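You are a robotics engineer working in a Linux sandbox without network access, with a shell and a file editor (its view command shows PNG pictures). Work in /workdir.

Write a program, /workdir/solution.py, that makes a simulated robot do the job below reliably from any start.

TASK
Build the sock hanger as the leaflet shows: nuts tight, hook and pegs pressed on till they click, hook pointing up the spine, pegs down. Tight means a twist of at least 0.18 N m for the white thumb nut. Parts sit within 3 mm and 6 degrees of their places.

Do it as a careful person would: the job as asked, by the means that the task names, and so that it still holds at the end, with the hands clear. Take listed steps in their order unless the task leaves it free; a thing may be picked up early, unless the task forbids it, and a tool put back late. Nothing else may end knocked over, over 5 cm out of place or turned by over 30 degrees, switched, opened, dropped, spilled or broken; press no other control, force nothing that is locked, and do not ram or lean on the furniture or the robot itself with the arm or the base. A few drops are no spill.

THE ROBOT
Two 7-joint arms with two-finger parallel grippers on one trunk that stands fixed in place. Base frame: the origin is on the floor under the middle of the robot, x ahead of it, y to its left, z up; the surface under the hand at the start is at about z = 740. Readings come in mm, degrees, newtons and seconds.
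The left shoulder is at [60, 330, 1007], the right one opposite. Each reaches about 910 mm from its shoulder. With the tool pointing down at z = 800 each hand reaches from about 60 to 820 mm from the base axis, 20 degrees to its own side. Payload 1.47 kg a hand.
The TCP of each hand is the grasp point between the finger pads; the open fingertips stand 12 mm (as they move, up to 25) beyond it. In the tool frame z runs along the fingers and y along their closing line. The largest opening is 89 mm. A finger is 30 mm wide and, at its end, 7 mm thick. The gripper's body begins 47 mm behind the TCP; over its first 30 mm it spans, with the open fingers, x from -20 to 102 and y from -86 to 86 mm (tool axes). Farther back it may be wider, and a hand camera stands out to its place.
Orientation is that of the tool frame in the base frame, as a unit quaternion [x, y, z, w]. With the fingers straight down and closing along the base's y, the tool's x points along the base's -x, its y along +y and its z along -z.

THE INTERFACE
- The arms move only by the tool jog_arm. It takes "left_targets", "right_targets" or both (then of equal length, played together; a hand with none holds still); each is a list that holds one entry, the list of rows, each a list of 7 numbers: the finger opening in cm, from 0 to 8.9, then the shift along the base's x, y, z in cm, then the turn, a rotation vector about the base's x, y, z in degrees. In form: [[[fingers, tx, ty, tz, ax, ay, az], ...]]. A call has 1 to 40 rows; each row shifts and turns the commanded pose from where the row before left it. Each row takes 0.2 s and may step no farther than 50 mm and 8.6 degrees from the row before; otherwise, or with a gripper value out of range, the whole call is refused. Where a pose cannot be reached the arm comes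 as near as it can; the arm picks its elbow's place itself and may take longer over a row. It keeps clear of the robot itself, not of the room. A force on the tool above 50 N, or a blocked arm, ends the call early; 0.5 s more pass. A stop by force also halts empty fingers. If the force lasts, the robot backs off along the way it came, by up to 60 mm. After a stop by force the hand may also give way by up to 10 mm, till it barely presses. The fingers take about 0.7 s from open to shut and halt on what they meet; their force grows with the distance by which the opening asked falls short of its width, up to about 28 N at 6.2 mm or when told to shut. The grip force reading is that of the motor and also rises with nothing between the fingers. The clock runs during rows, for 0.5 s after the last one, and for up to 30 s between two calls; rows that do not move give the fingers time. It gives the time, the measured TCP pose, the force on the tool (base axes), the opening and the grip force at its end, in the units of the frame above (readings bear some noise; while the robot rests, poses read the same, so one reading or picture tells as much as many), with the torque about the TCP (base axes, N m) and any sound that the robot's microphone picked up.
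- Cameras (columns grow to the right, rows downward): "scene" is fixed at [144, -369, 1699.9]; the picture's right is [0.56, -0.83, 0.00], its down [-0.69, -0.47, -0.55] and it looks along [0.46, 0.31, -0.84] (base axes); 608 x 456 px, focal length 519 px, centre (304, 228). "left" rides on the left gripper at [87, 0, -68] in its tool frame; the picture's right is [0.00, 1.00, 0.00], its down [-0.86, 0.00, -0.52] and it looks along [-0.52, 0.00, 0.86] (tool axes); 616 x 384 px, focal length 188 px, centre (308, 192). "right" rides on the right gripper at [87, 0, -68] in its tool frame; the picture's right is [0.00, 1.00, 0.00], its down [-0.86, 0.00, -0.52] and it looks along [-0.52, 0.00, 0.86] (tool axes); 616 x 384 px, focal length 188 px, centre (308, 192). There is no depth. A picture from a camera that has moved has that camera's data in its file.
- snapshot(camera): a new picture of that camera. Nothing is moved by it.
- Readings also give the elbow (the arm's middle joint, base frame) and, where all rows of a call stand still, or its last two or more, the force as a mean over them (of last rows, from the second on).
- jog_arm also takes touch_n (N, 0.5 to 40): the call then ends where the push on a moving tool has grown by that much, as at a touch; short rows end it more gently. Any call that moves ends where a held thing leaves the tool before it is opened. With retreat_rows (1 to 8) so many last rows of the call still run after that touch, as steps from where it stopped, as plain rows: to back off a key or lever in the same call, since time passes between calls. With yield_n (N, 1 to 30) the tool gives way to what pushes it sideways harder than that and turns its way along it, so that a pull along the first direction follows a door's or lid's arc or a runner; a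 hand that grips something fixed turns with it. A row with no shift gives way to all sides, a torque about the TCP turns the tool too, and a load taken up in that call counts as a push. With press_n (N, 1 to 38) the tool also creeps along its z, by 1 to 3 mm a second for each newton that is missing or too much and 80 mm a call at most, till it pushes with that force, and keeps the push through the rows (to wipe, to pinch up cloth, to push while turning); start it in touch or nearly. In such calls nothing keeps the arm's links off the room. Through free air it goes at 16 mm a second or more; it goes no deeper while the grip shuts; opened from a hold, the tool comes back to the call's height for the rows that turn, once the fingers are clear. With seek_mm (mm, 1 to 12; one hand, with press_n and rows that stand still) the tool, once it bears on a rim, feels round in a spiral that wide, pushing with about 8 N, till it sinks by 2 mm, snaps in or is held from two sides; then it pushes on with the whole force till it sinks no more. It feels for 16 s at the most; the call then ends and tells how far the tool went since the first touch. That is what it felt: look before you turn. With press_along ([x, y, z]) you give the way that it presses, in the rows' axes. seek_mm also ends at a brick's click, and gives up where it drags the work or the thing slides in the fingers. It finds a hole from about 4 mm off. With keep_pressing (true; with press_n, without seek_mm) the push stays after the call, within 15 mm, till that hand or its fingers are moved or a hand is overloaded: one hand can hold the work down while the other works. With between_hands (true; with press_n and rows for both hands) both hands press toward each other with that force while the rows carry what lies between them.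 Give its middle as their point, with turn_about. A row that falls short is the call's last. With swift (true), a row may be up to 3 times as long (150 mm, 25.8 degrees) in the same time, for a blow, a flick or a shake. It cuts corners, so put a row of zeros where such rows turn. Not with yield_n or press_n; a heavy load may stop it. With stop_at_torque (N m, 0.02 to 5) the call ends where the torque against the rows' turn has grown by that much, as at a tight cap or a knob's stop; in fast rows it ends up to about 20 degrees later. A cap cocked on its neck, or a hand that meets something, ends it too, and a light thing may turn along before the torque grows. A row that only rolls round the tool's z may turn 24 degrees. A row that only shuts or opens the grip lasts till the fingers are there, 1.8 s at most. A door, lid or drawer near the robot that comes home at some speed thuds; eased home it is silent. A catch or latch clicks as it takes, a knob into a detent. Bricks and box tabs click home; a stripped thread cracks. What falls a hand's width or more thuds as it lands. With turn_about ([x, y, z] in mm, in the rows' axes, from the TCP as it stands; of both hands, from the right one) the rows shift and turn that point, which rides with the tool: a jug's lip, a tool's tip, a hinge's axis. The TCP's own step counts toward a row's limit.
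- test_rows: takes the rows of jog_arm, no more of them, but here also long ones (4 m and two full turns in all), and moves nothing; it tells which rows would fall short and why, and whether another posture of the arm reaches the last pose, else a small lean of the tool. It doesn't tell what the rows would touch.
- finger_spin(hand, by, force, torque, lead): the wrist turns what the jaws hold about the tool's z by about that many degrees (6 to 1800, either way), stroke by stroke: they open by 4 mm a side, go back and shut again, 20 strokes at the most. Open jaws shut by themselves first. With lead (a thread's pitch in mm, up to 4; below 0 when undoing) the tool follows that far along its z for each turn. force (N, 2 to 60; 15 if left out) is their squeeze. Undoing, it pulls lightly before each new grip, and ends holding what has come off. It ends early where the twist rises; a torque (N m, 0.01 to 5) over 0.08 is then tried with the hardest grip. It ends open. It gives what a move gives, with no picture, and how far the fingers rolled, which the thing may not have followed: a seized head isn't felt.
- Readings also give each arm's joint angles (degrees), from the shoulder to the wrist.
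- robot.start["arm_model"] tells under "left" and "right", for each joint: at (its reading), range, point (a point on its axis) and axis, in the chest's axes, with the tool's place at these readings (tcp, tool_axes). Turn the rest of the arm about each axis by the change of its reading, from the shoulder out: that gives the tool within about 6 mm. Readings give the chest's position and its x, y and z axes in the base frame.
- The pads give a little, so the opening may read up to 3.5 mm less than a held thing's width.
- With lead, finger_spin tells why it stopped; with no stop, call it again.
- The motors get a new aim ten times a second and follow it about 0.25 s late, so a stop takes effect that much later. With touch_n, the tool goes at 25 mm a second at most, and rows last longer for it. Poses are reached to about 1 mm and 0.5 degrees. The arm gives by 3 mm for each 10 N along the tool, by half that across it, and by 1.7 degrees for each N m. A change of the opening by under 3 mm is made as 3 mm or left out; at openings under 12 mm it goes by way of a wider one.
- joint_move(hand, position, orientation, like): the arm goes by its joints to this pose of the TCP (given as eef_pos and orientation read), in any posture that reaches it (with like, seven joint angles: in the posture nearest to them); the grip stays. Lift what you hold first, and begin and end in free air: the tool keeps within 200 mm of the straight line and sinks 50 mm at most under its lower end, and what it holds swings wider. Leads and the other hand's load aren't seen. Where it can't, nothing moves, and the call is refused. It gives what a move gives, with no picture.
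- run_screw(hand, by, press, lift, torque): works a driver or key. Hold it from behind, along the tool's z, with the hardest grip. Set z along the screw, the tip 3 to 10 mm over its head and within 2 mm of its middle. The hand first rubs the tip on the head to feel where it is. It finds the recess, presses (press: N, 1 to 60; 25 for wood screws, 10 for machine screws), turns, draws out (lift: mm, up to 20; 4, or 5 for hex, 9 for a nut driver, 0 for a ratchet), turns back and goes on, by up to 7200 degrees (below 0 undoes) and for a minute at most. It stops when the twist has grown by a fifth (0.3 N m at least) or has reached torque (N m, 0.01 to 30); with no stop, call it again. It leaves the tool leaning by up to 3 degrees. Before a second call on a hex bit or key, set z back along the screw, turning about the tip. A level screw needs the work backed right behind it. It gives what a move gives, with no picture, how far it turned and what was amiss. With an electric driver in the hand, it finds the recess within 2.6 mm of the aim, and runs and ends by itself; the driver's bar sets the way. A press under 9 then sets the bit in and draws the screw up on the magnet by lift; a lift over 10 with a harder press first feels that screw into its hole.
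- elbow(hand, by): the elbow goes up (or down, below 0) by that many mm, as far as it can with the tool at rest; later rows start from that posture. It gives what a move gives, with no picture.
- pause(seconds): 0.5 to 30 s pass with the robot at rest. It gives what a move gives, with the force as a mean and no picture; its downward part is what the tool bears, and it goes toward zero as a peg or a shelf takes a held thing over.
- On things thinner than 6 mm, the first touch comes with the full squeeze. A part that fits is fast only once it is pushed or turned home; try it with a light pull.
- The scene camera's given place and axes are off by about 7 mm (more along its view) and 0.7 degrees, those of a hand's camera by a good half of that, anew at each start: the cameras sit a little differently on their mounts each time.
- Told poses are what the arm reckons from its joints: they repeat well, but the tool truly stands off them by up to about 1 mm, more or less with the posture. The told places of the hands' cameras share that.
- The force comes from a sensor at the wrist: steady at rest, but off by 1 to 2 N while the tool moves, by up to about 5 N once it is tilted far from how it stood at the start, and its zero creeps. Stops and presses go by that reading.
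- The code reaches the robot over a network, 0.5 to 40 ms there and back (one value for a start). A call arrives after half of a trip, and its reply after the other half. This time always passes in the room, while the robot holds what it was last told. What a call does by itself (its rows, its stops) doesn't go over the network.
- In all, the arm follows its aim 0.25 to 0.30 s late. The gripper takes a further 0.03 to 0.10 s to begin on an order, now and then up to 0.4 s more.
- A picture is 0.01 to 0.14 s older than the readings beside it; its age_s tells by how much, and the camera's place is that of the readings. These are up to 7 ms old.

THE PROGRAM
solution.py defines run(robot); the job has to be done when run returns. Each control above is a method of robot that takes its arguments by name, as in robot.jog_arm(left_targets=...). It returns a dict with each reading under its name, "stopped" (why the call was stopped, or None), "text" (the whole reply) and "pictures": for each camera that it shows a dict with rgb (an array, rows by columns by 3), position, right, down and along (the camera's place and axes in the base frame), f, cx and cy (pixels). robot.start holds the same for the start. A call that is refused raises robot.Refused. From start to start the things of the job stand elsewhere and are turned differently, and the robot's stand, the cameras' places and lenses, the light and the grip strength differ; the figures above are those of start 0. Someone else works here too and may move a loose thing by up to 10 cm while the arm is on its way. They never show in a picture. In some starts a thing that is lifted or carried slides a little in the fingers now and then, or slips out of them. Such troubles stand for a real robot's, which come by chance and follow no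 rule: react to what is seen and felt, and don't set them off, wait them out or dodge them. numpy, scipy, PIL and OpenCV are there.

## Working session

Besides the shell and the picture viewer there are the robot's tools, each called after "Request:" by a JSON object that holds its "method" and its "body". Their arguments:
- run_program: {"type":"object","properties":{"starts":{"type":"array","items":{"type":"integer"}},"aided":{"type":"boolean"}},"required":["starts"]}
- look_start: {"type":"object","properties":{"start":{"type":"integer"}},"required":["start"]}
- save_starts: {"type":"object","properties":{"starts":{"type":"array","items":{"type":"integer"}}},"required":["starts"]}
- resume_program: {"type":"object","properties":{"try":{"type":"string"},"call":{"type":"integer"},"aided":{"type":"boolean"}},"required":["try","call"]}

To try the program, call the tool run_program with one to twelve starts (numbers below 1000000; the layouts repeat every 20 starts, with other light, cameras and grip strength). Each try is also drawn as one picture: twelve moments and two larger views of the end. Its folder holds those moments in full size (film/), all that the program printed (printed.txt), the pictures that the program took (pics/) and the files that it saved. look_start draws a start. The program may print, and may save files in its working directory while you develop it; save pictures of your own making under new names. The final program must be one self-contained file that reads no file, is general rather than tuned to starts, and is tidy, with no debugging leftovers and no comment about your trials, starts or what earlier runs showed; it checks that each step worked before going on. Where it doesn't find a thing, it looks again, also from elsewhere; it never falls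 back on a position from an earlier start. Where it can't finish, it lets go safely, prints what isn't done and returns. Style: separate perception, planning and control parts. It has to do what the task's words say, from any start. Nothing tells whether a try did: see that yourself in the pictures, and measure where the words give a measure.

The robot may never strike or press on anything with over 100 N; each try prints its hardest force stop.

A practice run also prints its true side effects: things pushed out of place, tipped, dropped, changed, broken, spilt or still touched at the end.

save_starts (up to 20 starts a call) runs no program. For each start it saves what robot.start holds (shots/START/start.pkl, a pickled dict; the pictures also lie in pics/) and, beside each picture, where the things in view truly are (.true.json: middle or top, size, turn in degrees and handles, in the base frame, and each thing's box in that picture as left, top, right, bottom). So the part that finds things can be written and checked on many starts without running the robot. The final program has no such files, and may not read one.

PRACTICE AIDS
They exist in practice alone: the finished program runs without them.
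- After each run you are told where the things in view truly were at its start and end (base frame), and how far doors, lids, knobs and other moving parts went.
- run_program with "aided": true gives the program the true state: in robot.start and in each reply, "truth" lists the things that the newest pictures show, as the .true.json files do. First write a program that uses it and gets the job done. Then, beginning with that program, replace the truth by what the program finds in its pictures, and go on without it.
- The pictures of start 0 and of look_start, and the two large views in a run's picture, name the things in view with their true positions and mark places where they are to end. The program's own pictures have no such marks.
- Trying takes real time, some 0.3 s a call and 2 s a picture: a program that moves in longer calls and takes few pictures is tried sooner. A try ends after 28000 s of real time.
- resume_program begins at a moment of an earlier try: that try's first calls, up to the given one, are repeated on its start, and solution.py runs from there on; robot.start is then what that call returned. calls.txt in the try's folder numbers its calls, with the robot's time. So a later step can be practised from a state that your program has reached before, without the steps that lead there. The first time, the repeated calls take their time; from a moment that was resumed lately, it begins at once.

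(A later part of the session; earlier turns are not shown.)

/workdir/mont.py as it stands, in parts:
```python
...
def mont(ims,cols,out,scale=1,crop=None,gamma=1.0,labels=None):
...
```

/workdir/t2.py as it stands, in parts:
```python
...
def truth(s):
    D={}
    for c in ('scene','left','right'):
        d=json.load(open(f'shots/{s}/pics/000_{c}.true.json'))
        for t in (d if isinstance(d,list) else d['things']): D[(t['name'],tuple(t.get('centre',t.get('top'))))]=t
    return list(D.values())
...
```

```bash
cd /workdir; cat vis.py xlib.py t3.py mont.py t2.py last.sh
```

```text
import numpy as np, cv2
from scipy.spatial import ConvexHull
from scipy.spatial.transform import Rotation as Rot

def prism(outline, z0, z1, shade=1.0):
    o = np.asarray(outline, float)
    return np.vstack([np.c_[o, np.full(len(o), z)] for z in (z0, z1)]), shade
def box(x0, x1, y0, y1, z0, z1, shade=1.0):
    return prism([(x0, y0), (x1, y0), (x1, y1), (x0, y1)], z0, z1, shade)
def arc(x, y, r, a0=0.0, a1=360.0, n=16):
    a = np.radians(np.linspace(a0, a1, n, endpoint=abs(a1 - a0) < 360))
    return np.c_[x + r * np.cos(a), y + r * np.sin(a)]
def lathe(x, y, profile, n=16, shade=1.0):
    return np.vstack([np.c_[arc(x, y, r * (1 + 3.3 / n**2), n=n), np.full(n, z)] for r, z in profile]), shade
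def hole(x, y, r, z):
    return lathe(x, y, [(r, z - 0.5), (r, z + 0.02)], shade=0.0)
def tube(path, z, r, n=12):
    path = np.asarray(path, float)
    d = np.diff(path, axis=0); d /= np.linalg.norm(d, axis=1)[:, None]
    t = np.vstack([d[:1], d[:-1] + d[1:], d[-1:]]); t /= np.linalg.norm(t, axis=1)[:, None]
    ring = arc(0, 0, r, n=n)
    rings = [np.c_[p[0] - ring[:, 0] * q[1], p[1] + ring[:, 0] * q[0], z + ring[:, 1]] for p, q in zip(path, t)]
    return [(np.vstack(rings[i:i + 2]), 1.0) for i in range(len(d))]

class Shape:
    def __init__(self, colour, solids, spacing=1.5):
        self.colour, self.solids = colour, solids
        planes, first, shade, rows = [], [], [], []
        base = 0
        for verts, tone in solids:
            hull = ConvexHull(verts)
            eq = hull.equations
            first.append(len(planes))
            own = eq[np.unique(eq.round(3), axis=0, return_index=True)[1]]
            planes += list(own); shade += [tone] * len(own)
            for f, (tri, near) in enumerate(zip(hull.simplices, hull.neighbors)):
                for k, g in enumerate(near):
                    if g > f and eq[f, :3] @ eq[g, :3] < 0.9995:
                        i, j = np.delete(tri, k)
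                        length = np.linalg.norm(verts[i] - verts[j])
                        n = max(1, round(length / spacing))
                        rows += [(base + i, base + j, (m + .5) / n, length / n, *eq[f, :3], *eq[g, :3]) for m in range(n)]
            base += len(verts)
        self.planes, self.first, self.shade = np.array(planes), np.array(first), np.array(shade)
        self.owner = np.searchsorted(self.first, np.arange(len(planes)), 'right') - 1
        self.verts = np.vstack([v for v, _ in solids])
        rows = np.array(rows)
        self.ij, self.t = rows[:, :2].astype(int), rows[:, 2:3]
        a, b = self.verts[self.ij[:, 0]], self.verts[self.ij[:, 1]]
        self.points = a + (b - a) * self.t
        self.tangent = (b - a) / np.linalg.norm(b - a, axis=1)[:, None]
        self.length, self.n1, self.n2 = rows[:, 3], rows[:, 4:7], rows[:, 7:10]
        self.sharp = (self.n1 * self.n2).sum(1) < 0.75

    def cast(self, eye, dirs):
        """distance to the first hit and the plane hit"""
        num = -(self.planes[:, :3] @ eye + self.planes[:, 3]).astype(np.float32)
        den = dirs.astype(np.float32) @ self.planes[:, :3].T.astype(np.float32)
        den[den == 0] = 1e-9
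        t = num / den
        enter = np.where(den < 0, t, -np.inf)
        t0 = np.maximum.reduceat(enter, self.first, axis=1)
        t1 = np.minimum.reduceat(np.where(den > 0, t, np.inf), self.first, axis=1)
        t0[(t0 > t1) | (t0 < 0)] = np.inf
        solid = t0.argmin(1)
        plane = np.where(self.owner == solid[:, None], enter, -np.inf).argmax(1)
        return t0.min(1), plane

    def edges(self, eye, up):
        """visible edge samples: index, side vector (towards the darker side or the background), outline flag"""
        ray = self.points - eye
        dist = np.linalg.norm(ray, axis=1); ray /= dist[:, None]
        f1, f2 = (ray * self.n1).sum(1) < 0, (ray * self.n2).sum(1) < 0
        i = np.flatnonzero((f1 != f2) | (f1 & self.sharp))
        side = np.cross(ray[i], self.tangent[i]); size = np.linalg.norm(side, axis=1)
        i, side, size = i[size > .3], side[size > .3], size[size > .3]
        side /= size[:, None]
        eps = (0.25 / dist[i])[:, None]
        t, plane = self.cast(eye, np.vstack([ray[i] + side * eps, ray[i] - side * eps]))
        tone = self.shade[plane] * (0.4 + 0.6 * np.clip(self.planes[plane, :3] @ up, 0, 1))
        tone = np.where(np.isfinite(t), tone, -1).reshape(2, -1)
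        t = t.reshape(2, -1)
        ok = (t.min(0) > dist[i] - 1.6) & (t.min(0) < dist[i] + 3) & (np.abs(tone[0] - tone[1]) > 0.3)
        side *= np.sign(tone[1] - tone[0])[:, None]
        return i[ok], side[ok], (tone.min(0) < 0)[ok], (self.length[i] * size)[ok]

def rounded(x0, x1, y0, y1, r, n=5):
    return np.vstack([arc(x1 - r, y1 - r, r, 0, 90, n), arc(x0 + r, y1 - r, r, 90, 180, n), arc(x0 + r, y0 + r, r, 180, 270, n), arc(x1 - r, y0 + r, r, 270, 360, n)])

DIM = dict(
 spine=dict(w=11, l=78, t=4, r=6, s1=26, s2=-64, rib0=9.5, rib1=12.5, ribz=7, sr=4, sz=27, sc=1.2, py=68, pr=2.7, pz=16.5),
 bar=dict(hx=22, hy=9, hz=14, nx=11.5, nz=5, hr=4.3, by=6, bz=12, tw=6, ty=-21, tz=3, py=-15.5, pr=2.2, pz=13, half=144, p0=36, p1=132),
 peg=dict(er=6, hr=2.5, ez0=3, ez=12, sw=2, sz0=3, sz=9, sy=-26, hy=-11.7, hx0=6.1, hx1=9, bz=11, ky=-28, kx0=3.3, my=-39, mx=5.6, jy=-47, jx=5.3, ty=-56.5, tx=3.1, vy=-34.3, ry=-33.8, rr=7, rz=11.5),
 hook=dict(er=9, hr=3, ez0=4, ez=16, nw=4.5, ny=17, nz=12, nz0=4, tr=4.3, tz=4.3, cy=48, R=22.5, a0=-88, a1=202),
 nut=dict(r=13.7, h=16.5, r1=12.3, z=18))

def spine(d):
    S = [prism(rounded(-d['w'], d['w'], -d['l'], d['l'], d['r']), 0, d['t'])]
    for y in (d['s1'], d['s2']):
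        S += [box(-d['w'], d['w'], y + k * d['rib0'], y + k * d['rib1'], 2, d['ribz']) for k in (-1, 1)]
        S += [lathe(0, y, [(d['sr'], 2), (d['sr'], d['sz'] - d['sc']), (d['sr'] - d['sc'], d['sz'])])]
    return S + [lathe(0, d['py'], [(d['pr'], 2), (d['pr'], d['pz'] - 1), (d['pr'] - .8, d['pz'])], n=12)]
def bar(d, n=3):
    S = [box(-d['hx'], d['hx'], -d['hy'], d['hy'], d['nz'], d['hz']), hole(0, 0, d['hr'], d['hz'])]
    for k in (-1, 1):
        S.append(box(k * d['nx'], k * d['hx'], -d['hy'], d['hy'], 0, d['nz'] + 1))
        sec = rounded(-d['by'], d['by'], 0, d['bz'], 1.5, 2)
        S.append((np.vstack([np.c_[np.full(len(sec), k * x), sec] for x in (20, d['half'])]), 1.0))
        for x in k * np.linspace(d['p0'], d['p1'], n):
            r = 5
            S.append(prism(np.vstack([[(x - d['tw'], -4), (x + d['tw'], -4)], arc(x - d['tw'] + r, d['ty'] + r, r, 180, 270, 4), arc(x + d['tw'] - r, d['ty'] + r, r, 270, 360, 4)]), 0, d['tz']))
            S.append(lathe(x, d['py'], [(d['pr'], 2), (d['pr'], d['pz'] - .5)], n=12))
    return S
def peg(d):
    S = [lathe(0, 0, [(d['er'], d['ez0']), (d['er'], d['ez'])]), hole(0, 0, d['hr'], d['ez']), box(-d['sw'], d['sw'], d['sy'], -5, d['sz0'], d['sz'])]
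    for k in (-1, 1):
        S.append(prism([(k * d['hx0'], d['hy']), (k * d['hx1'], d['hy']), (k * d['mx'], d['my']), (k * d['kx0'], d['ky'])], 0, d['bz']))
        S.append(prism([(k * d['kx0'], d['ky']), (k * d['mx'], d['my']), (k * d['jx'], d['jy']), (k * d['tx'], d['ty']), (-k * .1, d['ty']), (-k * .1, d['vy'])], 0, d['bz']))
    return S
def hook(d):
    path = np.vstack([[(0, 15)], arc(0, d['cy'], d['R'], d['a0'], d['a1'], 13)])
    return [lathe(0, 0, [(d['er'], d['ez0']), (d['er'], d['ez'])], n=20), hole(0, 0, d['hr'], d['ez']), box(-d['nw'], d['nw'], 7, d['ny'], d['nz0'], d['nz'])] + tube(path, d['tz'], d['tr'])
def nut(d):
    return [lathe(0, 0, [(d['r'], 0), (d['r'], d['h']), (d['r1'], d['z'])], n=24)]

def T(p, R=np.eye(3)):
    M = np.eye(4); M[:3, :3] = R; M[:3, 3] = p; return M
def flat(x, y, z, yaw):
    return T((x, y, z), Rot.from_euler('z', yaw, degrees=True).as_matrix())
def apply(M, P): return P @ M[:3, :3].T + M[:3, 3]
def twist(v): return T(v[:3], Rot.from_rotvec(v[3:]).as_matrix())

class View:
    def __init__(self, pic):
        self.rgb = pic['rgb']; self.f = pic['f']; self.c = np.array([pic['cx'] - .5, pic['cy'] - .5])
        u, _, vt = np.linalg.svd(np.c_[pic['right'], pic['down'], pic['along']])
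        self.told = T(pic['position'], u @ vt)
        self.pose = self.told.copy()
        im = self.rgb.astype(np.float32)
        r, g, b = im[..., 0], im[..., 1], im[..., 2]
        self.lum = np.log(im.mean(2) + 12)
        mag = (r + b - 2 * g) / (cv2.GaussianBlur(im.sum(2), (0, 0), 3) + 30) * 4
        self.sig = dict(pink=mag, teal=-mag, white=np.log(b + 12))
        self.mask = np.ones(im.shape[:2], np.float32)
    def project(self, P):
        q = (P - self.pose[:3, 3]) @ self.pose[:3, :3]
        return self.c + self.f * q[..., :2] / q[..., 2:], q

def sample(img, uv):
    uv = uv.astype(np.float32)
    return cv2.remap(img, uv[..., 0], uv[..., 1], cv2.INTER_CUBIC, borderMode=cv2.BORDER_REPLICATE)

def match(shape, pose, view, reach):
    eye = apply(np.linalg.inv(pose), view.pose[:3, 3])
    i, side, outline, length = shape.edges(eye, pose[2, :3])
    P = apply(pose, shape.points[i])
    uv, q = view.project(P)
    h, w = view.lum.shape
    ok = (q[:, 2] > 20) & (uv[:, 0] > 3) & (uv[:, 0] < w - 4) & (uv[:, 1] > 3) & (uv[:, 1] < h - 4)
    ok[ok] = view.mask[uv[ok, 1].round().astype(int), uv[ok, 0].round().astype(int)] > 0
    if ok.sum() < 5: return None
    i, side, outline, length, P, uv, q = (a[ok] for a in (i, side, outline, length, P, uv, q))
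    tan = view.project(P + 0.1 * shape.tangent[i] @ pose[:3, :3].T)[0] - uv
    n = np.c_[-tan[:, 1], tan[:, 0]]; n /= np.linalg.norm(n, axis=1)[:, None]
    n *= np.sign(((view.project(P + 0.1 * side @ pose[:3, :3].T)[0] - uv) * n).sum(1))[:, None]
    s = np.arange(-reach - 1.5, reach + 1.51, .5)
    at = uv[:, None] + s[:, None] * n[:, None]
    prof = np.where(outline[:, None], sample(view.sig[shape.colour], at), sample(view.lum, at))
    g = prof[:, :-4] + prof[:, 1:-3] - prof[:, 3:-1] - prof[:, 4:]
    g /= 2; s = s[2:-2]
    peak = (g[:, 1:-1] >= g[:, :-2]) & (g[:, 1:-1] > g[:, 2:])
    val = np.where(peak, g[:, 1:-1], 0) * np.exp(-0.5 * (s[1:-1] / reach) ** 2)
    k = val.argmax(1) + 1; r = np.arange(len(k))
    a, b, c = g[r, k - 1], g[r, k], g[r, k + 1]
    off = s[k] + np.clip(0.25 * (a - c) / np.minimum(a - 2 * b + c, -1e-6), -.25, .25)
    strength = np.where(val.max(1) > 0, b, 0)
    px = np.minimum(length * view.f / q[:, 2], 2)
    grad = view.f / q[:, 2:] * np.c_[n, -(n * q[:, :2]).sum(1) / q[:, 2]]
    return dict(i=i, P=P, q=q, uv=uv, n=n, off=off, w=np.clip((strength - .04) / .2, 0, 1), px=px, grad=grad, outline=outline)

def overlay(items, view, s=4, pad=12):
    ms = [m for m in (match(sh, po, view, 1.5) for sh, po in items) if m]
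    if not ms: return np.zeros((10, 10, 3), np.uint8)
    uv = np.vstack([m['uv'] for m in ms])
    x0, y0 = np.maximum(uv.min(0) - pad, 0).astype(int); x1, y1 = (uv.max(0) + pad).astype(int)
    im = (255 * (view.rgb[y0:y1, x0:x1] / 255.) ** .65).astype(np.uint8)
    if s < 0: s = -s / max(im.shape[:2])
    im = cv2.resize(im, None, fx=s, fy=s, interpolation=cv2.INTER_CUBIC)
    for m in ms:
        for p, o, w, ol in zip(m['uv'], m['off'], m['w'], m['outline']):
            c = ((0, 255, 0) if ol else (0, 200, 255)) if w > .2 and abs(o) < .8 else (255, 0, 0)
            cv2.circle(im, tuple((((p - (x0, y0) + .5) * s - .5) * 8).round().astype(int)), 9, c, -1, cv2.LINE_AA, 3)
    return im

DIM['spine'].update(s1=26.7,s2=-63,rib0=9.3,rib1=12.6,ribz=7.3,py=68.5,pz=16.7,sc=1.6)
DIM['bar'].update(bz=11.8,tz=2.3,py=-15,pr=2.4,pz=12,p0=36,p1=134)
DIM['peg'].update({'er': 6.3, 'hr': 2.4, 'ez0': 2.4, 'ez': 11.2, 'sw': 2.3, 'sz0': 4.5, 'sz': 9.2, 'sy': -26.4, 'hy': -11.8, 'hx0': 6.4, 'hx1': 9.7, 'bz': 11.0, 'ky': -30.8, 'kx0': 3.35, 'my': -37.6, 'mx': 6.1, 'jy': -47.4, 'jx': 5.9, 'ty': -58.0, 'tx': 3.3, 'vy': -36.4})
DIM['hook'].update({'er': 9.07, 'hr': 3.07, 'ez0': 5.8, 'ez': 16.0, 'nw': 4.57, 'ny': 15.9, 'nz': 12.7, 'nz0': 6.5, 'tr': 4.66, 'tz': 4.8, 'cy': 47.7, 'R': 23, 'a0': -89.5, 'a1': 204.5})
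DIM['nut'].update(r=13.5,h=16.3,r1=12)
DIM['short']=dict(DIM['bar'],half=114,p0=48,p1=104.3)
SHAPE=dict(spine=Shape('white',spine(DIM['spine'])),long=Shape('teal',bar(DIM['bar'])),short=Shape('teal',bar(DIM['short'],2)),peg=Shape('pink',peg(DIM['peg'])),hook=Shape('white',hook(DIM['hook'])),nut=Shape('white',nut(DIM['nut'])))
CENTRE=dict(spine=(0,0,13.5),long=(0,-6,7),short=(0,-6,7),peg=(0,-25.7,6),hook=(0,33,8),nut=(0,0,9))
NAME={'white hanger spine':'spine','long teal bar':'long','short teal bar':'short','pink hanger peg':'peg','white hanger hook':'hook','white thumb nut':'nut'}
CAMERR=np.r_[-1.17,0.12,-3.05,np.radians([0.05,-0.08,0.46])]
def tip(g): return 25.3-54.7+np.sqrt(54.7**2-(g/2-9)**2)
def fit(shape,pose,views,reaches=(6,4,3,2,1.5,1.5),sig=(1e3,1e3,1e3,1e3,1e3,1e3)):
    p0=pose.copy(); W=1/np.array(sig,float)**2
    for reach in reaches:
        H=np.diag(W+np.r_[.01,.01,.01,1,1,1]); g=-W*np.r_[pose[:3,3]-p0[:3,3],Rot.from_matrix(pose[:3,:3]@p0[:3,:3].T).as_rotvec()]
        good=tot=0
        for v in views:
            m=match(shape,pose,v,reach)
            if m is None: continue
            w=m['w']*m['px']/(1+(m['off']/(reach*.35))**2)**2
            gw=m['grad']@v.pose[:3,:3].T
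            J=np.c_[gw,np.cross(m['P']-pose[:3,3],gw)]
            H+=J.T@(J*w[:,None]); g+=J.T@(w*m['off']); good+=(m['px']*m['w']*(abs(m['off'])<.8)).sum(); tot+=m['px'].sum()
        x=np.linalg.solve(H,g)
        pose=T(pose[:3,3]+x[:3],Rot.from_rotvec(x[3:]).as_matrix()@pose[:3,:3])
    return pose,good/max(tot,1)
FLAT=(1e3,1e3,.02,1e-4,1e-4,1e3)
def ps(P): return np.r_[P[:3,3],Rot.from_matrix(P[:3,:3]).as_euler('xyz',degrees=True)].round(2).tolist()
def pyaw(P): return np.degrees(np.arctan2(P[1,0],P[0,0]))
def truth_poses(truth,kind):
    return [flat(*t['centre'],t['yaw'])@T(-np.array(CENTRE[kind])) for t in truth if NAME.get(t['name'])==kind]
def finger_mask(v,tool,g):
    m=np.ones(v.lum.shape,np.uint8); z=tip(g)
    for k in (-1,1):
        for (y0,y1,z0,z1) in ((g/2-.5,g/2+7.5,z-42,z+.5),(g/2+2,g/2+13,z-50,z-18),(g/2,g/2+40,z-80,z-38)):
            uv=v.project(apply(tool,box(-16,16,k*y0,k*y1,z0,z1)[0]))[0]
            cv2.fillConvexPoly(m,cv2.convexHull(uv.round().astype(np.int32)),0)
    m[334:]=0
    return cv2.erode(m,np.ones((3,3),np.uint8))
class X(Bot):
    def tool(s,h): p,R=s.pose(h); return T(p,R)
    def look(s,h,tag=''):
        v=View(s.snap(h,tag)); v.pose=v.told@twist(CAMERR); v.tool=s.tool(h)
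        v.mask=finger_mask(v,v.tool,s.last[h+'_gripper_width']); return v
    def ov(s,items,v,tag):
        s.n+=1; cv2.imwrite(f'ov{s.n:02d}_{tag}.png',overlay(items,v,-500,25)[...,::-1])
    def up(s,h,dz=60): 
        p,R=s.cmd[h]; r=s.go(h,p+[0,0,dz],R,step=30,swift=False); s.still(h,1)
        if np.linalg.norm(s.pose(h)[0]-s.cmd[h][0])>1.3: print('resync',(s.pose(h)[0]-s.cmd[h][0]).round(1)); s.cmd[h]=s.pose(h)
        return r
    def exact(s,h,p,R):
        s.still(h,1)
        e=s.pose(h)[0]-p
        if np.linalg.norm(e)>1: print('   off',e.round(1))
    def locate(s,h,kind,guess,yaw,sig=FLAT,dist=130):
        c=apply(guess,np.array(CENTRE[kind],float))
        s.view(h,c,dist,yaw,0,25)
        v=s.look(h,kind); P,q=fit(SHAPE[kind],guess,[v],sig=sig)
        print('locate',kind,ps(P),round(q,2)); s.ov([(SHAPE[kind],P)],v,kind)
        return P
    def grasp(s,h,P,local,yaw,opening,width):
        g=apply(P,np.array(local,float))+[0,0,max(tip(width),tip(opening))]
        s.goy(h,g+[0,0,30],yaw,grip=opening)
        s.exact(h,g+[0,0,30],down(yaw))
        r=s.go(h,g,down(yaw),step=5,touch_n=6); show(r,h,'down')
        r=s.still(h,1,grip=0); show(r,h,'shut')
        rel=np.linalg.inv(s.tool(h))@P
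        r=s.up(h,45); show(r,h,'lifted')
        return rel
    def inhand(s,h,kind,rel):
        v=s.look(h,'held '+kind); P,q=fit(SHAPE[kind],v.tool@rel,[v],reaches=(4,3,2,1.5,1.5),sig=(3,3,.05,.001,.001,.1))
        new=np.linalg.inv(v.tool)@P
        print('inhand',kind,ps(rel),'->',ps(new),round(q,2)); s.ov([(SHAPE[kind],P)],v,'held'+kind)
        return new
    def over(s,h,rel,P,dz):
        G=P@np.linalg.inv(rel); y=yaw_of(G[:3,:3]); R=down(y)
        p=P[:3,3]-R@rel[:3,3]+[0,0,dz]
        s.goy(h,p,y); s.exact(h,p,R); return p,R
    def put(s,h,rel,P,opening):
        s.over(h,rel,P,45); p,R=s.over(h,rel,P,4)
        r=s.go(h,p-[0,0,6],R,step=1.5,touch_n=3); show(r,h,'put')
        s.still(h,1,grip=opening); s.up(h,50)
    def down_trace(s,h,n,dz,tag,**kw):
        for i in range(n):
            r=s.jog(h,[[s.grip[h]/10,0,0,-dz/10,0,0,0]],**kw); show(r,h,tag)
            if r['stopped'] or r[h+'_ft_force'][2]>32: break
def show(r, h, tag=''):
    known=[k for k in r if k.startswith(('left_','right_','chest','left joints','right joints')) or k in('t','text','stopped','pictures','truth')]
    print(tag, 't', r['t'], 'pos', r[h+'_eef_pos'], 'F', r[h+'_ft_force'], 'T', r[h+'_torque'], 'w', r[h+'_gripper_width'], 'g', r[h+'_grasp_force'], (r['stopped'] or '')[:75], {k:v for k,v in r.items() if k not in known} or '')
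def tr(b,h,names):
    l=b.look(h); t=b.log[-1]['truth']
    print('   truth',[(NAME.get(x['name']),x['centre'],x['yaw'],x.get('tilt')) for x in t if NAME.get(x['name']) in names])
import pickle,glob
exec(open('src/00_head.py').read())
from mont import mont
def classes(rgb):
    im=cv2.GaussianBlur(rgb.astype(np.float32),(0,0),.7)
    s=im.sum(2)+20
    m=(im[...,0]+im[...,2]-2*im[...,1])/s; y=(im[...,0]-im[...,2])/s
    grey=(abs(m)<.08)&(abs(y)<.07)&(s>140)&(s<700)
    ref=np.median(im[grey]/s[grey,None],0); im=im*ref.mean()/ref
    r,g,b=im.transpose(2,0,1); s=r+g+b+20
    return im,(r+b-2*g)/s,(r-b)/s,(g-r)/s,ref/ref.mean()
out=[];R=[]
for s in range(20):
    st=pickle.load(open(f'shots/{s}/start.pkl','rb'))
    for c in('left','right'):
        im,m,y,t,ref=classes(st['pictures'][c]['rgb']); R.append(ref)
        wood=(y>.07)&(m<.04)&(m>-.15)
        o=(im*.35).astype(np.uint8); o[wood]=(120,100,0); o[m>.085]=(255,0,200); o[t>.055]=(0,255,200)
        out.append(o)
        if s%4==0: print(s,c,np.percentile(y[wood],[5,50,95]).round(2),np.percentile(m[wood],[5,50,95]).round(2),st['pictures'][c]['f'])
print(np.min(R,0),np.max(R,0))
mont(out[::2][:10]+out[1::2][10:],5,'v/b.png',scale=.55)
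import pickle,numpy as np,sys,cv2
def mont(ims,cols,out,scale=1,crop=None,gamma=1.0,labels=None):
    T=[]
    for i,im in enumerate(ims):
        if crop: im=im[crop[1]:crop[3],crop[0]:crop[2]]
        if gamma!=1: im=(255*(im/255.)**gamma).astype(np.uint8)
        if scale!=1: im=cv2.resize(im,None,fx=scale,fy=scale,interpolation=cv2.INTER_CUBIC if scale>1 else cv2.INTER_AREA)
        im=np.ascontiguousarray(im).copy()
        if labels: cv2.putText(im,str(labels[i]),(4,14),cv2.FONT_HERSHEY_SIMPLEX,0.5,(255,255,0),1,cv2.LINE_AA)
        T.append(im)
    h=max(t.shape[0] for t in T); w=max(t.shape[1] for t in T)
    rows=(len(T)+cols-1)//cols
    W=np.zeros((rows*h,cols*w,3),np.uint8)
    for i,t in enumerate(T): W[(i//cols)*h:(i//cols)*h+t.shape[0],(i%cols)*w:(i%cols)*w+t.shape[1]]=t
    cv2.imwrite(out,W[...,::-1])
import json,pickle,numpy as np
np.set_printoptions(suppress=True,precision=2,linewidth=200)
def truth(s):
    D={}
    for c in ('scene','left','right'):
        d=json.load(open(f'shots/{s}/pics/000_{c}.true.json'))
        for t in (d if isinstance(d,list) else d['things']): D[(t['name'],tuple(t.get('centre',t.get('top'))))]=t
    return list(D.values())
if __name__=='__main__':
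  for s in range(20):
    st=pickle.load(open(f'shots/{s}/start.pkl','rb'))
    T=truth(s)
    print(s,len(T),[(t['name'][:11],t.get('centre'),t.get('size'),t.get('yaw')) for t in T if not any(k in t['name'] for k in('peg','bar','nut','hook','spine'))],st['left_eef_pos'],st['right_eef_pos'],sorted({t['centre'][2] for t in T if 'peg' in t['name']}))
  m=st['arm_model']['right']
  print(m if not isinstance(m,dict) else '\n'.join(f'{k}: {v}' for k,v in m.items()))
d=$(ls -d runs/* | tail -1); echo $d; cat $d/printed.txt; tail -1 $d/calls.txt; python3 -c "
from mont import *
import glob
F=sorted(glob.glob('$d/ov*.png'))
if F: mont([cv2.imread(f)[...,::-1] for f in F],4,'v/a.png',labels=[f.split('/')[-1] for f in F])
"
```

```bash
cd /workdir; cat exp.py; python3 -c "
import pickle
from mont import *
L=pickle.load(open('runs/014_start13/log.pkl','rb'))
print([(l['tag'],l['hand']) for l in L])
print(L[0]['truth'][:2])
mont([l['rgb'] for l in L if l['tag']=='survey'],2,'v/a.png',scale=.9)
"; cat dimfit.py | head -60
```

```text
import pickle
def run(robot):
    H={n:Hand(robot,n) for n in SIDE}; log=[]; T={}
    def snap(h,tag):
        r=robot.snapshot(camera=h.name); d=dict(r['pictures'][h.name]); d.update(tag=tag,hand=h.name,tool=h.pose,opening=h.width,truth=r.get('truth'),elbow=h.read('elbow'),joints=h.read('joint angles'))
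        log.append(d)
        for t in r.get('truth') or []: T[(t['name'],tuple(np.round(np.array(t.get('centre',(0,0,0)))/8)))]=t
    def go(h,st,tag='',**kw):
        ok=h.move(st,**kw)
        print(tag,h.name,ok,np.round(st.position),round(st.facing),'miss',np.round(h.miss(),1),'roll',round(h.roll),round(wrist_roll(h.name,st)),'elbow',h.read('elbow'),'spare',round(reach_to_spare(h.name,st)),'t',h.reading['t'],h.reading['stopped'] or '')
    park=lambda h: Stance(np.array([330.,330*SIDE[h.name],1000]),0,0)
    for h in H.values():
        go(h,park(h),'park',opening=0); h.call('elbow',hand=h.name,by=100); print('  elbow',h.read('elbow'),h.read('joint angles'),h.reading['t'])
    for h in H.values():
        s=SIDE[h.name]
        for x,y in ((420,380),(420,120),(650,120),(650,380)):
            go(h,Stance.placing(CAMERA_AT,(x,s*y,1090),0,25),'survey'); snap(h,'survey')
        go(h,park(h))
    for t in T.values():
        if 'board' in t['name'] or 'leaflet' in t['name']: print(t)
    parts=[t for t in T.values() if any(k in t['name'] for k in('peg','bar','nut','hook','spine'))]
    B=[t for t in T.values() if 'board' in t['name']]
    bx=B[0]['centre'][0] if B else 540
    for h in H.values():
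        s=SIDE[h.name]
        c=np.array(min([t for t in parts if 'nut' not in t['name']],key=lambda t:gap(t['centre'],(bx-40,170*s)))['centre'],float); c[2]=750
        hd=heading(h.name,c)
        for f,back,z in ((-95,15,150),(0,15,150),(0,90,160),(95,15,150)):
            st=Stance.placing(CAMERA_AT,c+direction(hd+f)*back+UP*z,hd+f,0)
            go(h,st,'calib'); snap(h,'calib')
        odd=[t for t in parts if (t['centre'][1]>60)==(s>0) and (t.get('tilt',0)>1 or ('peg' not in t['name']))]
        for t in sorted(odd,key=lambda t:t['centre'][1]*s):
            c=np.array(t['centre'],float); c[2]=750; hd=heading(h.name,c)
            for pitch,back,z in ((0,15,150),(15,0,165),(30,-30,185),(40,-60,195)):
                st=Stance.placing(CAMERA_AT,c+direction(hd)*back+UP*z,hd,pitch)
                if reach_to_spare(h.name,st)>15 and apply(st.pose,CAMERA_AT)[0]<bx+190: break
            go(h,st,'close'); snap(h,'close'); log[-1]['target']=t
        go(h,park(h))
    pickle.dump(log,open('log.pkl','wb'))
[('survey', 'left'), ('survey', 'left'), ('survey', 'left'), ('survey', 'left'), ('survey', 'right'), ('survey', 'right'), ('survey', 'right'), ('survey', 'right'), ('calib', 'left'), ('calib', 'left'), ('calib', 'left'), ('calib', 'left'), ('close', 'left'), ('close', 'left'), ('close', 'left'), ('close', 'left'), ('close', 'left'), ('calib', 'right'), ('calib', 'right'), ('calib', 'right'), ('calib', 'right'), ('close', 'right')]
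[{'name': 'white hanger spine', 'centre': [591.0, -23.0, 763.0], 'size': [22.0, 156.0, 27.0], 'yaw': 100.0, 'tilt': 0, 'foot_top_z': [750.0, 777.0]}, {'name': 'short teal bar', 'centre': [621.0, 356.0, 757.0], 'size': [228.0, 30.0, 14.0], 'yaw': -1.0, 'tilt': 0, 'foot_top_z': [750.0, 764.0]}]
from vis import *
import pickle, copy
from mont import mont
MAKE=dict(spine=spine,bar=bar,peg=peg,hook=hook,nut=nut,short=lambda d:bar(d,2))
COL=dict(spine='white',bar='teal',short='teal',peg='pink',hook='white',nut='white')
def bundle(views, objs, dims, free, cam=None, reaches=(8,6,4,3,2,2,1.5,1.5,1.5), start_free=4, verbose=True, pervw=0.15):
    """objs: list of [kind, pose, view indices, tilt_sigma]"""
    cam=np.zeros(6) if cam is None else cam
    names=[(k,n) for k in free for n in free[k]]
    dv=np.zeros((len(views),3))
    for it,reach in enumerate(reaches):
        sh={k:Shape(COL[k],MAKE[k](dims[k])) for k in {o[0] for o in objs}}
        dP={}
        for k,n in names:
            d=dict(dims[k]); d[n]+=.01
            V=(np.vstack([v for v,_ in MAKE[k](d)])-sh[k].verts)/.01
            dP[k,n]=V[sh[k].ij[:,0]]*(1-sh[k].t)+V[sh[k].ij[:,1]]*sh[k].t
        N=6+6*len(objs)+len(names)+3*len(views)
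        H=np.zeros((N,N)); g=np.zeros(N); res=[]
        for v,e in zip(views,dv): v.pose=T(e)@v.told@twist(cam)
        for oi,(k,pose,vi,ts) in enumerate(objs):
            for j in vi:
                v=views[j]; m=match(sh[k],pose,v,reach)
                if m is None: continue
                w=m['w']*m['px']/(1+(m['off']/(reach*.3))**2)**2
                J=np.zeros((len(w),N))
                J[:,:3]=-m['grad']; J[:,3:6]=-np.cross(m['q'],m['grad'])
                gw=m['grad']@v.pose[:3,:3].T
                o=6+6*oi
                J[:,o:o+3]=gw; J[:,o+3:o+6]=np.cross(m['P']-pose[:3,3],gw)
                if it>=start_free:
                    for ni,(kk,n) in enumerate(names):
                        if kk==k: J[:,6+6*len(objs)+ni]=(gw*(dP[k,n][m['i']]@pose[:3,:3].T)).sum(1)
                o=6+6*len(objs)+len(names)+3*j; J[:,o:o+3]=-gw
                H+=J.T@(J*w[:,None]); g+=J.T@(w*m['off']); res.append(np.c_[m['off'],m['w']])
            o=6+6*oi
            tilt=np.cross(pose[:3,2],[0,0,1])
            H[o+3,o+3]+=1/ts**2; H[o+4,o+4]+=1/ts**2; g[o+3:o+5]+=tilt[:2]/ts**2
            H[o+5,o+5]+=1e3
        o=6+6*len(objs)+len(names)
        H[np.arange(o,N),np.arange(o,N)]+=1/pervw**2; g[o:]-=dv.ravel()/pervw**2
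        H+=np.eye(N)*1.0
        x=np.linalg.solve(H,g)
        cam=cam+x[:6]; dv+=x[o:].reshape(-1,3)
        for oi,ob in enumerate(objs):
            d=x[6+6*oi:12+6*oi]; P=ob[1]
            ob[1]=T(P[:3,3]+d[:3],Rot.from_rotvec(d[3:]).as_matrix()@P[:3,:3])
        for ni,(k,n) in enumerate(names): dims[k][n]+=x[6+6*len(objs)+ni]
        r=np.vstack(res)
        if verbose: print(it,'med',np.median(abs(r[r[:,1]>.3,0])).round(3),'cam',cam[:3].round(2),np.degrees(cam[3:]).round(2))
    for v,e in zip(views,dv): v.pose=T(e)@v.told@twist(cam)
    for ob in objs: print(ob[0],ob[1][:3,3].round(2),Rot.from_matrix(ob[1][:3,:3]).as_euler('xyz',degrees=True).round(2))
    for k in free: print(k,{n:round(float(dims[k][n]),2) for n in dims[k]})
    if verbose: print('dv',{j:tuple(e.round(1).tolist()) for j,e in enumerate(dv) if abs(e).max()>0})
    return cam,{k:Shape(COL[k],MAKE[k](dims[k])) for k in {o[0] for o in objs}}
def mk(l):
    v=View(l); v.mask[222:]=0; return v
if __name__=='__main__':
    L=pickle.load(open('runs/003_start0/log.pkl','rb'))
    views=[mk(l) for l in L]
```

View /workdir/v/a.png

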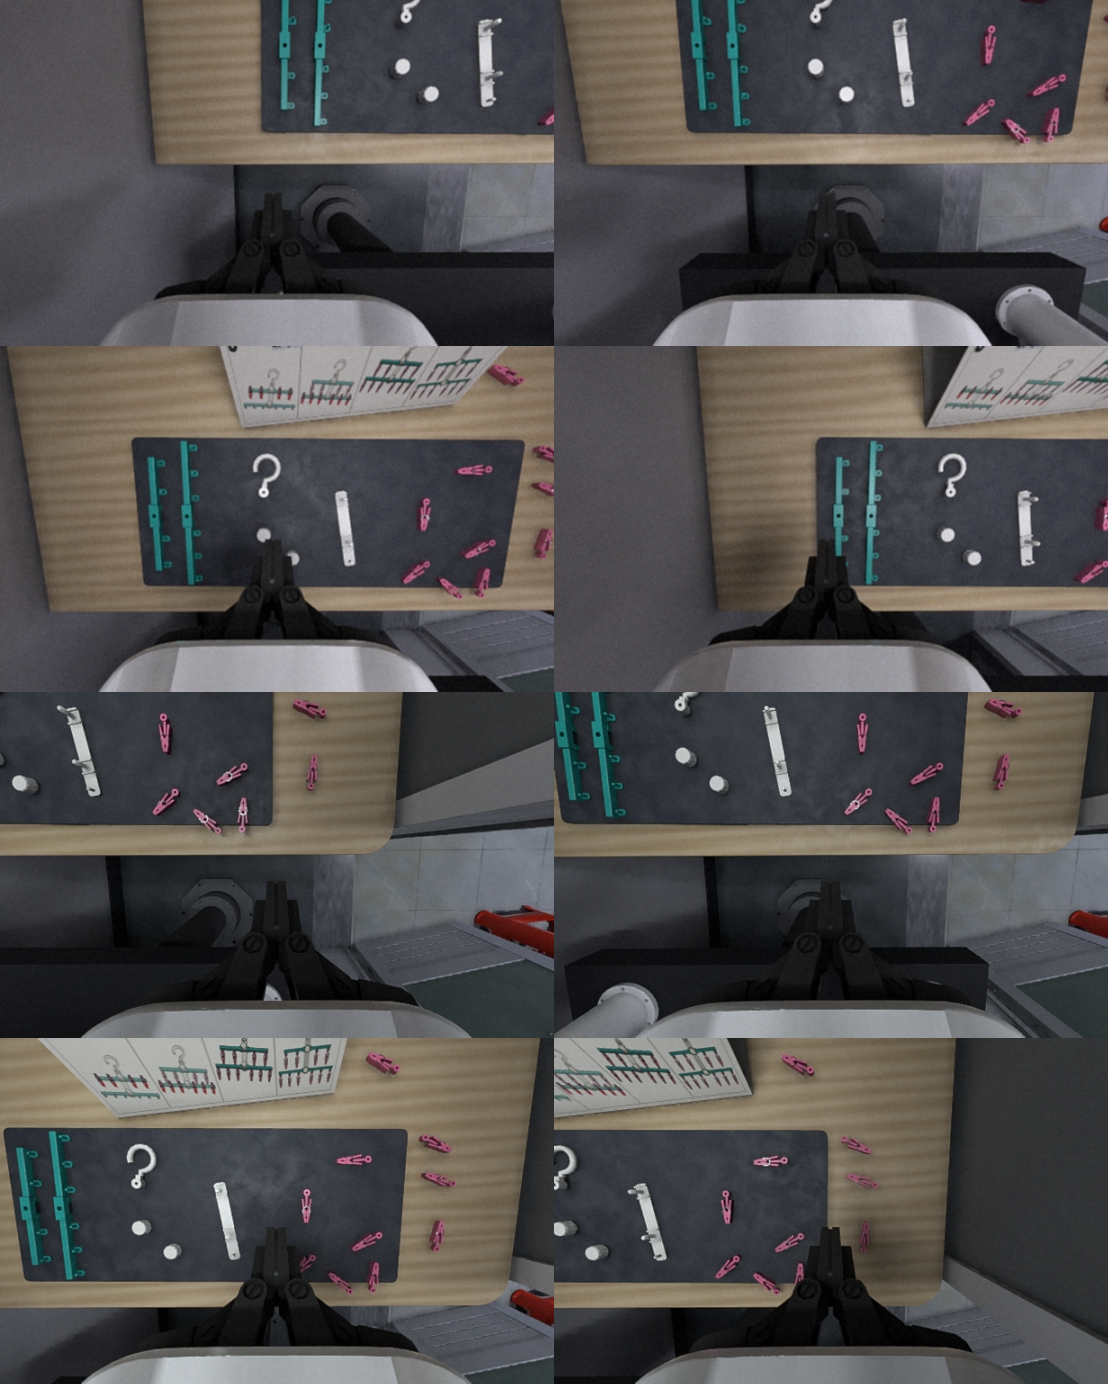

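```bash
cd /workdir; python3 -c "
import pickle
from mont import *
ims=[];lab=[]
for s in (1,6,11,13):
  L=pickle.load(open(f'runs/014_start{s}/log.pkl','rb'))
  for l in L:
    if l['tag']=='close' and l['target'].get('tilt',0)>1:
        ims.append(l['rgb']); lab.append(f\"{s} {l['target']['name'][-8:]} {l['target']['tilt']}\")
print(lab)
mont(ims[:12],3,'v/a.png',crop=(108,0,508,250),labels=lab)
"
python3 -c "
from t2 import *
for s in range(20):
    T=[t for t in truth(s) if any(k in t['name'] for k in('peg','bar','nut','hook','spine'))]
    print(s,len(T),[(t['name'].split()[-1][:3]+t['name'][0],*map(int,t['centre']),int(t['tilt'])) for t in T if t['tilt']>1 or t['centre'][2]<752])
"
```

```text
['1 nger peg 90', '1 nger peg 31', '6 teal bar 90', '6 nger peg 19', '11 humb nut 50', '11 nger peg 8']
0 16 [('bars', 693, 455, 756, 5), ('pegp', 623, -400, 746, 0), ('pegp', 734, -345, 746, 0), ('pegp', 450, -156, 746, 0)]
1 16 [('pegp', 732, -73, 746, 0), ('pegp', 655, -241, 752, 31), ('pegp', 499, -286, 746, 0), ('pegp', 390, -145, 748, 90)]
2 16 [('nutw', 399, 91, 751, 16), ('pegp', 758, -82, 746, 0), ('pegp', 618, -272, 746, 0), ('pegp', 526, -248, 750, 8), ('pegp', 395, -147, 750, 8)]
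3 16 [('nutw', 389, 216, 749, 0), ('pegp', 451, -366, 746, 0), ('pegp', 700, -377, 746, 0)]
4 16 [('pegp', 802, -119, 750, 7), ('pegp', 536, -239, 754, 16), ('pegp', 726, -288, 746, 0)]
5 16 [('bars', 563, 349, 756, 5), ('pegp', 806, -327, 746, 0), ('pegp', 647, -503, 746, 0), ('pegp', 574, -516, 746, 0), ('pegp', 746, -489, 746, 0)]
6 16 [('barl', 436, 252, 755, 90), ('pegp', 701, -417, 746, 0), ('pegp', 496, -394, 746, 0), ('pegp', 458, -119, 755, 19)]
7 16 [('bars', 555, 357, 756, 7), ('pegp', 471, -485, 746, 0), ('pegp', 650, -476, 746, 0)]
8 16 [('bars', 542, 465, 754, 10), ('pegp', 714, -398, 746, 0), ('pegp', 582, -398, 746, 0)]
9 16 [('pegp', 862, -142, 746, 0), ('pegp', 607, -309, 748, 90), ('pegp', 435, -177, 748, 90)]
10 16 [('bars', 509, 410, 754, 14), ('pegp', 793, -222, 746, 0), ('pegp', 632, -456, 746, 0), ('pegp', 345, -181, 748, 90), ('pegp', 485, -460, 746, 0), ('pegp', 335, -296, 746, 0)]
11 16 [('nutw', 401, 389, 753, 50), ('pegp', 750, -34, 746, 0), ('pegp', 702, -297, 746, 0), ('pegp', 587, -271, 746, 0), ('pegp', 395, -121, 750, 8)]
12 16 [('bars', 504, 453, 756, 7), ('pegp', 742, -171, 751, 14), ('pegp', 597, -395, 746, 0), ('pegp', 672, -351, 750, 9), ('pegp', 524, -346, 751, 19), ('pegp', 398, -232, 752, 18)]
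13 16 [('pegp', 887, -321, 746, 0), ('pegp', 672, -443, 746, 0), ('pegp', 740, -430, 746, 0), ('pegp', 558, -450, 746, 0)]
14 16 [('pegp', 698, -282, 746, 0), ('pegp', 602, -387, 746, 0), ('pegp', 297, -304, 748, 90), ('pegp', 452, -405, 746, 0)]
15 16 [('pegp', 729, 17, 752, 32), ('pegp', 517, -248, 746, 0), ('pegp', 671, -248, 751, 24), ('pegp', 397, -105, 748, 90), ('pegp', 578, -232, 756, 21)]
16 16 [('pegp', 499, -439, 748, 90), ('pegp', 661, -494, 746, 0)]
17 16 [('pegp', 472, -286, 746, 0), ('pegp', 576, -321, 746, 0), ('pegp', 309, -133, 756, 20)]
18 16 [('pegp', 571, -512, 746, 0), ('pegp', 495, -440, 754, 15), ('pegp', 665, -504, 746, 0), ('pegp', 391, -237, 751, 15)]
19 16 [('bars', 715, 507, 756, 5), ('nutw', 456, 295, 751, 16), ('pegp', 560, -359, 746, 0), ('pegp', 633, -338, 746, 0)]
```

View /workdir/v/a.png

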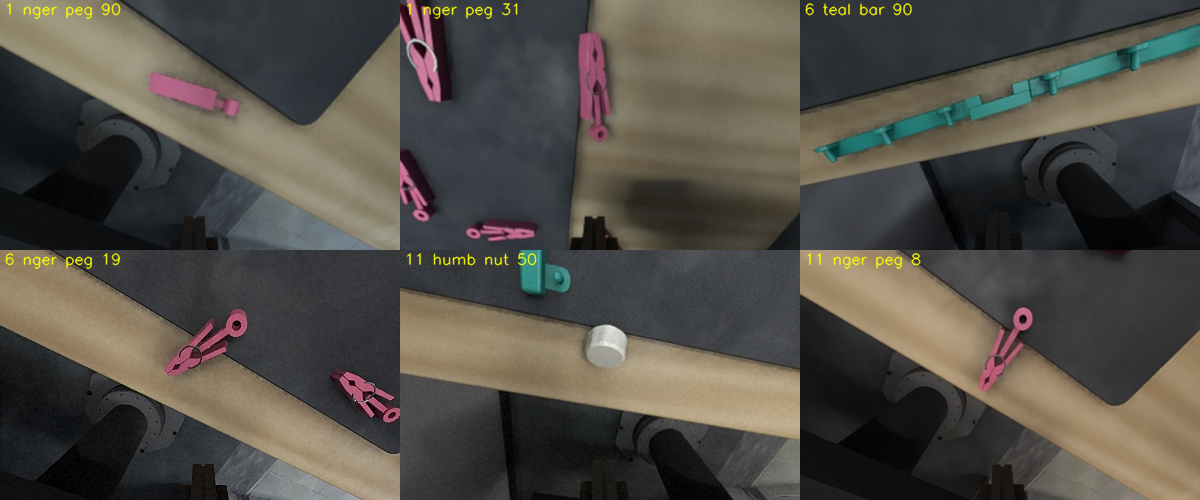

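```bash
cd /workdir; ls runs/013_start0 | head -20; ls runs/012_start0 | head; for r in 008 009 010 011 012 013; do echo == $r; wc -l runs/${r}_start0/calls.txt runs/${r}_start0/printed.txt | head -2; done; tail -30 runs/013_start0/calls.txt | cut -c1-260; cat base.py | head -70
```

```text
calls.txt
film
film.png
log.pkl
ov01_peg.png
ov02_heldpeg.png
ov03_peg.png
ov04_peg.png
ov05_heldpeg.png
ov06_peg.png
ov07_peg.png
pics
printed.txt
solution.py
calls.txt
film
film.png
log.pkl
ov01_peg.png
ov02_heldpeg.png
ov03_pressed.png
ov04_peg.png
ov05_hook.png
ov06_heldhook.png
== 008
 148 runs/008_start0/calls.txt
  26 runs/008_start0/printed.txt
== 009
 161 runs/009_start0/calls.txt
  42 runs/009_start0/printed.txt
== 010
 156 runs/010_start0/calls.txt
  19 runs/010_start0/printed.txt
== 011
 186 runs/011_start0/calls.txt
  23 runs/011_start0/printed.txt
== 012
 235 runs/012_start0/calls.txt
  48 runs/012_start0/printed.txt
== 013
 223 runs/013_start0/calls.txt
  42 runs/013_start0/printed.txt
194 240.5 s jog_arm
195 240.5 s snapshot
196 241.5 s jog_arm
197 242.2 s jog_arm
198 242.2 s snapshot
199 249.5 s jog_arm
200 250.4 s jog_arm
201 251.3 s jog_arm
202 252.0 s jog_arm
203 253.1 s jog_arm
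204 253.8 s jog_arm
205 254.6 s jog_arm
206 255.7 s jog_arm
207 256.8 s jog_arm
208 257.9 s jog_arm
209 259.0 s jog_arm
210 259.9 s jog_arm
211 260.6 s jog_arm
212 261.8 s jog_arm
213 261.8 s snapshot
214 262.7 s jog_arm
215 263.4 s jog_arm
216 264.3 s jog_arm
217 265.2 s jog_arm
218 266.1 s jog_arm
219 267.1 s jog_arm
220 268.0 s jog_arm
221 268.7 s jog_arm
222 269.6 s jog_arm
223 269.6 s snapshot
import numpy as np, pickle, cv2
from scipy.spatial.transform import Rotation as Rot

def down(yaw=0.0, pitch=0.0):
    """tool pointing down; yaw about z; pitch>0 leans the fingers towards the camera side"""
    R0 = np.diag([-1.0, 1.0, -1.0])
    return Rot.from_euler('z', yaw, degrees=True).as_matrix() @ R0 @ Rot.from_euler('y', pitch, degrees=True).as_matrix()

CAM_P = np.array([87.0, 0, -68])
CAM_R = np.array([[0, 1, 0], [-0.856, 0, -0.517], [-0.517, 0, 0.856]]).T

class Bot:
    def __init__(s, robot):
        s.r = robot; s.last = robot.start; s.grip = {h: robot.start[h+'_gripper_width'] for h in ('left','right')}
        s.n = 0; s.log=[]; s.cmd={h:s.pose(h) for h in ('left','right')}
    def pose(s, h):
        return np.array(s.last[h+'_eef_pos'], float), Rot.from_quat(s.last[h+'_orientation']).as_matrix()
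    def rows(s, h, p, R, grip=None, step=45, turn=8, frm=None):
        p0, R0 = frm or s.cmd[h]
        if grip is not None: s.grip[h] = grip
        d = np.asarray(p, float) - p0
        w = Rot.from_matrix(R @ R0.T).as_rotvec(degrees=True)
        n = int(max(1, np.ceil(np.linalg.norm(d)/step), np.ceil(np.linalg.norm(w)/turn)))
        return [[min(s.grip[h],89)/10, *(d/n/10), *(w/n)] for _ in range(n)]
    def jog(s, h, rows, **kw):
        for i in range(0, len(rows), 40):
            s.last = s.r.jog_arm(**{h+'_targets': [[[float(x) for x in r] for r in rows[i:i+40]]]}, **kw)
            p,R=s.cmd[h]
            for r in rows[i:i+40]: p=p+np.array(r[1:4])*10; R=Rot.from_rotvec(r[4:],degrees=True).as_matrix()@R
            s.cmd[h]=(p,R)
            if s.last['stopped'] or 'press_n' in kw or 'yield_n' in kw: s.cmd[h]=s.pose(h)
            if s.last['stopped']: break
        return s.last
    def go(s, h, p, R, grip=None, step=45, **kw):
        r = s.jog(h, s.rows(h, p, R, grip, step), **kw)
        p1, R1 = s.pose(h)
        e = np.linalg.norm(p1-p); a = np.degrees(Rot.from_matrix(R1 @ R.T).magnitude())
        if (e > 2 or a > 1) and not kw: print('go err', h, np.round(p), np.round(p1-p,1), round(a,1))
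        return r
    def still(s, h, n=3, grip=None, **kw):
        if grip is not None: s.grip[h] = grip
        return s.jog(h, [[min(s.grip[h],89)/10,0,0,0,0,0,0]]*n, **kw)
    def snap(s, cam, tag=''):
        r = s.r.snapshot(camera=cam)
        p = r['pictures'][cam]
        d = dict(p); d['tag']=tag; d['cam']=cam; d['truth']=r.get('truth')
        d['read']={k:v for k,v in s.last.items() if k not in('pictures','text','truth','arm_model')}
        s.log.append(d)
        return p
    def save(s, name='log.pkl'):
        pickle.dump(s.log, open(name,'wb'))
    def cam_to(s, h, target, dist, yaw, pitch, **kw):
        R = down(yaw, pitch)
        axis = R @ CAM_R[:,2]
        p = np.asarray(target,float) - axis*dist - R @ CAM_P
        return s.go(h, p, R, **kw)
def show(r, h, tag=''):
    print(tag, 't', r['t'], 'pos', r[h+'_eef_pos'], 'F', r[h+'_ft_force'], 'T', r[h+'_torque'], 'w', r[h+'_gripper_width'], 'g', r[h+'_grasp_force'], 'stop', r['stopped'], {k:v for k,v in r.items() if 'sound' in k or 'hear' in k})

SH = {'left': np.array([60, 330.]), 'right': np.array([60, -330.])}
def heading(h, p):
    d = np.asarray(p)[:2] - SH[h]; return np.degrees(np.arctan2(d[1], d[0]))
def yaw_of(R):
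    return np.degrees(np.arctan2(-R[0,1], R[1,1]))
def _goy(s, h, p, yaw, pitch=0.0, grip=None, step=45, **kw):
    """go with the roll unwound so that joint 7 stays in range"""
    p0, R0 = s.cmd[h]
    sg = 1 if h=='left' else -1
    j7 = s.last[h+'_joint angles'][6]
    y0 = yaw_of(R0)
```

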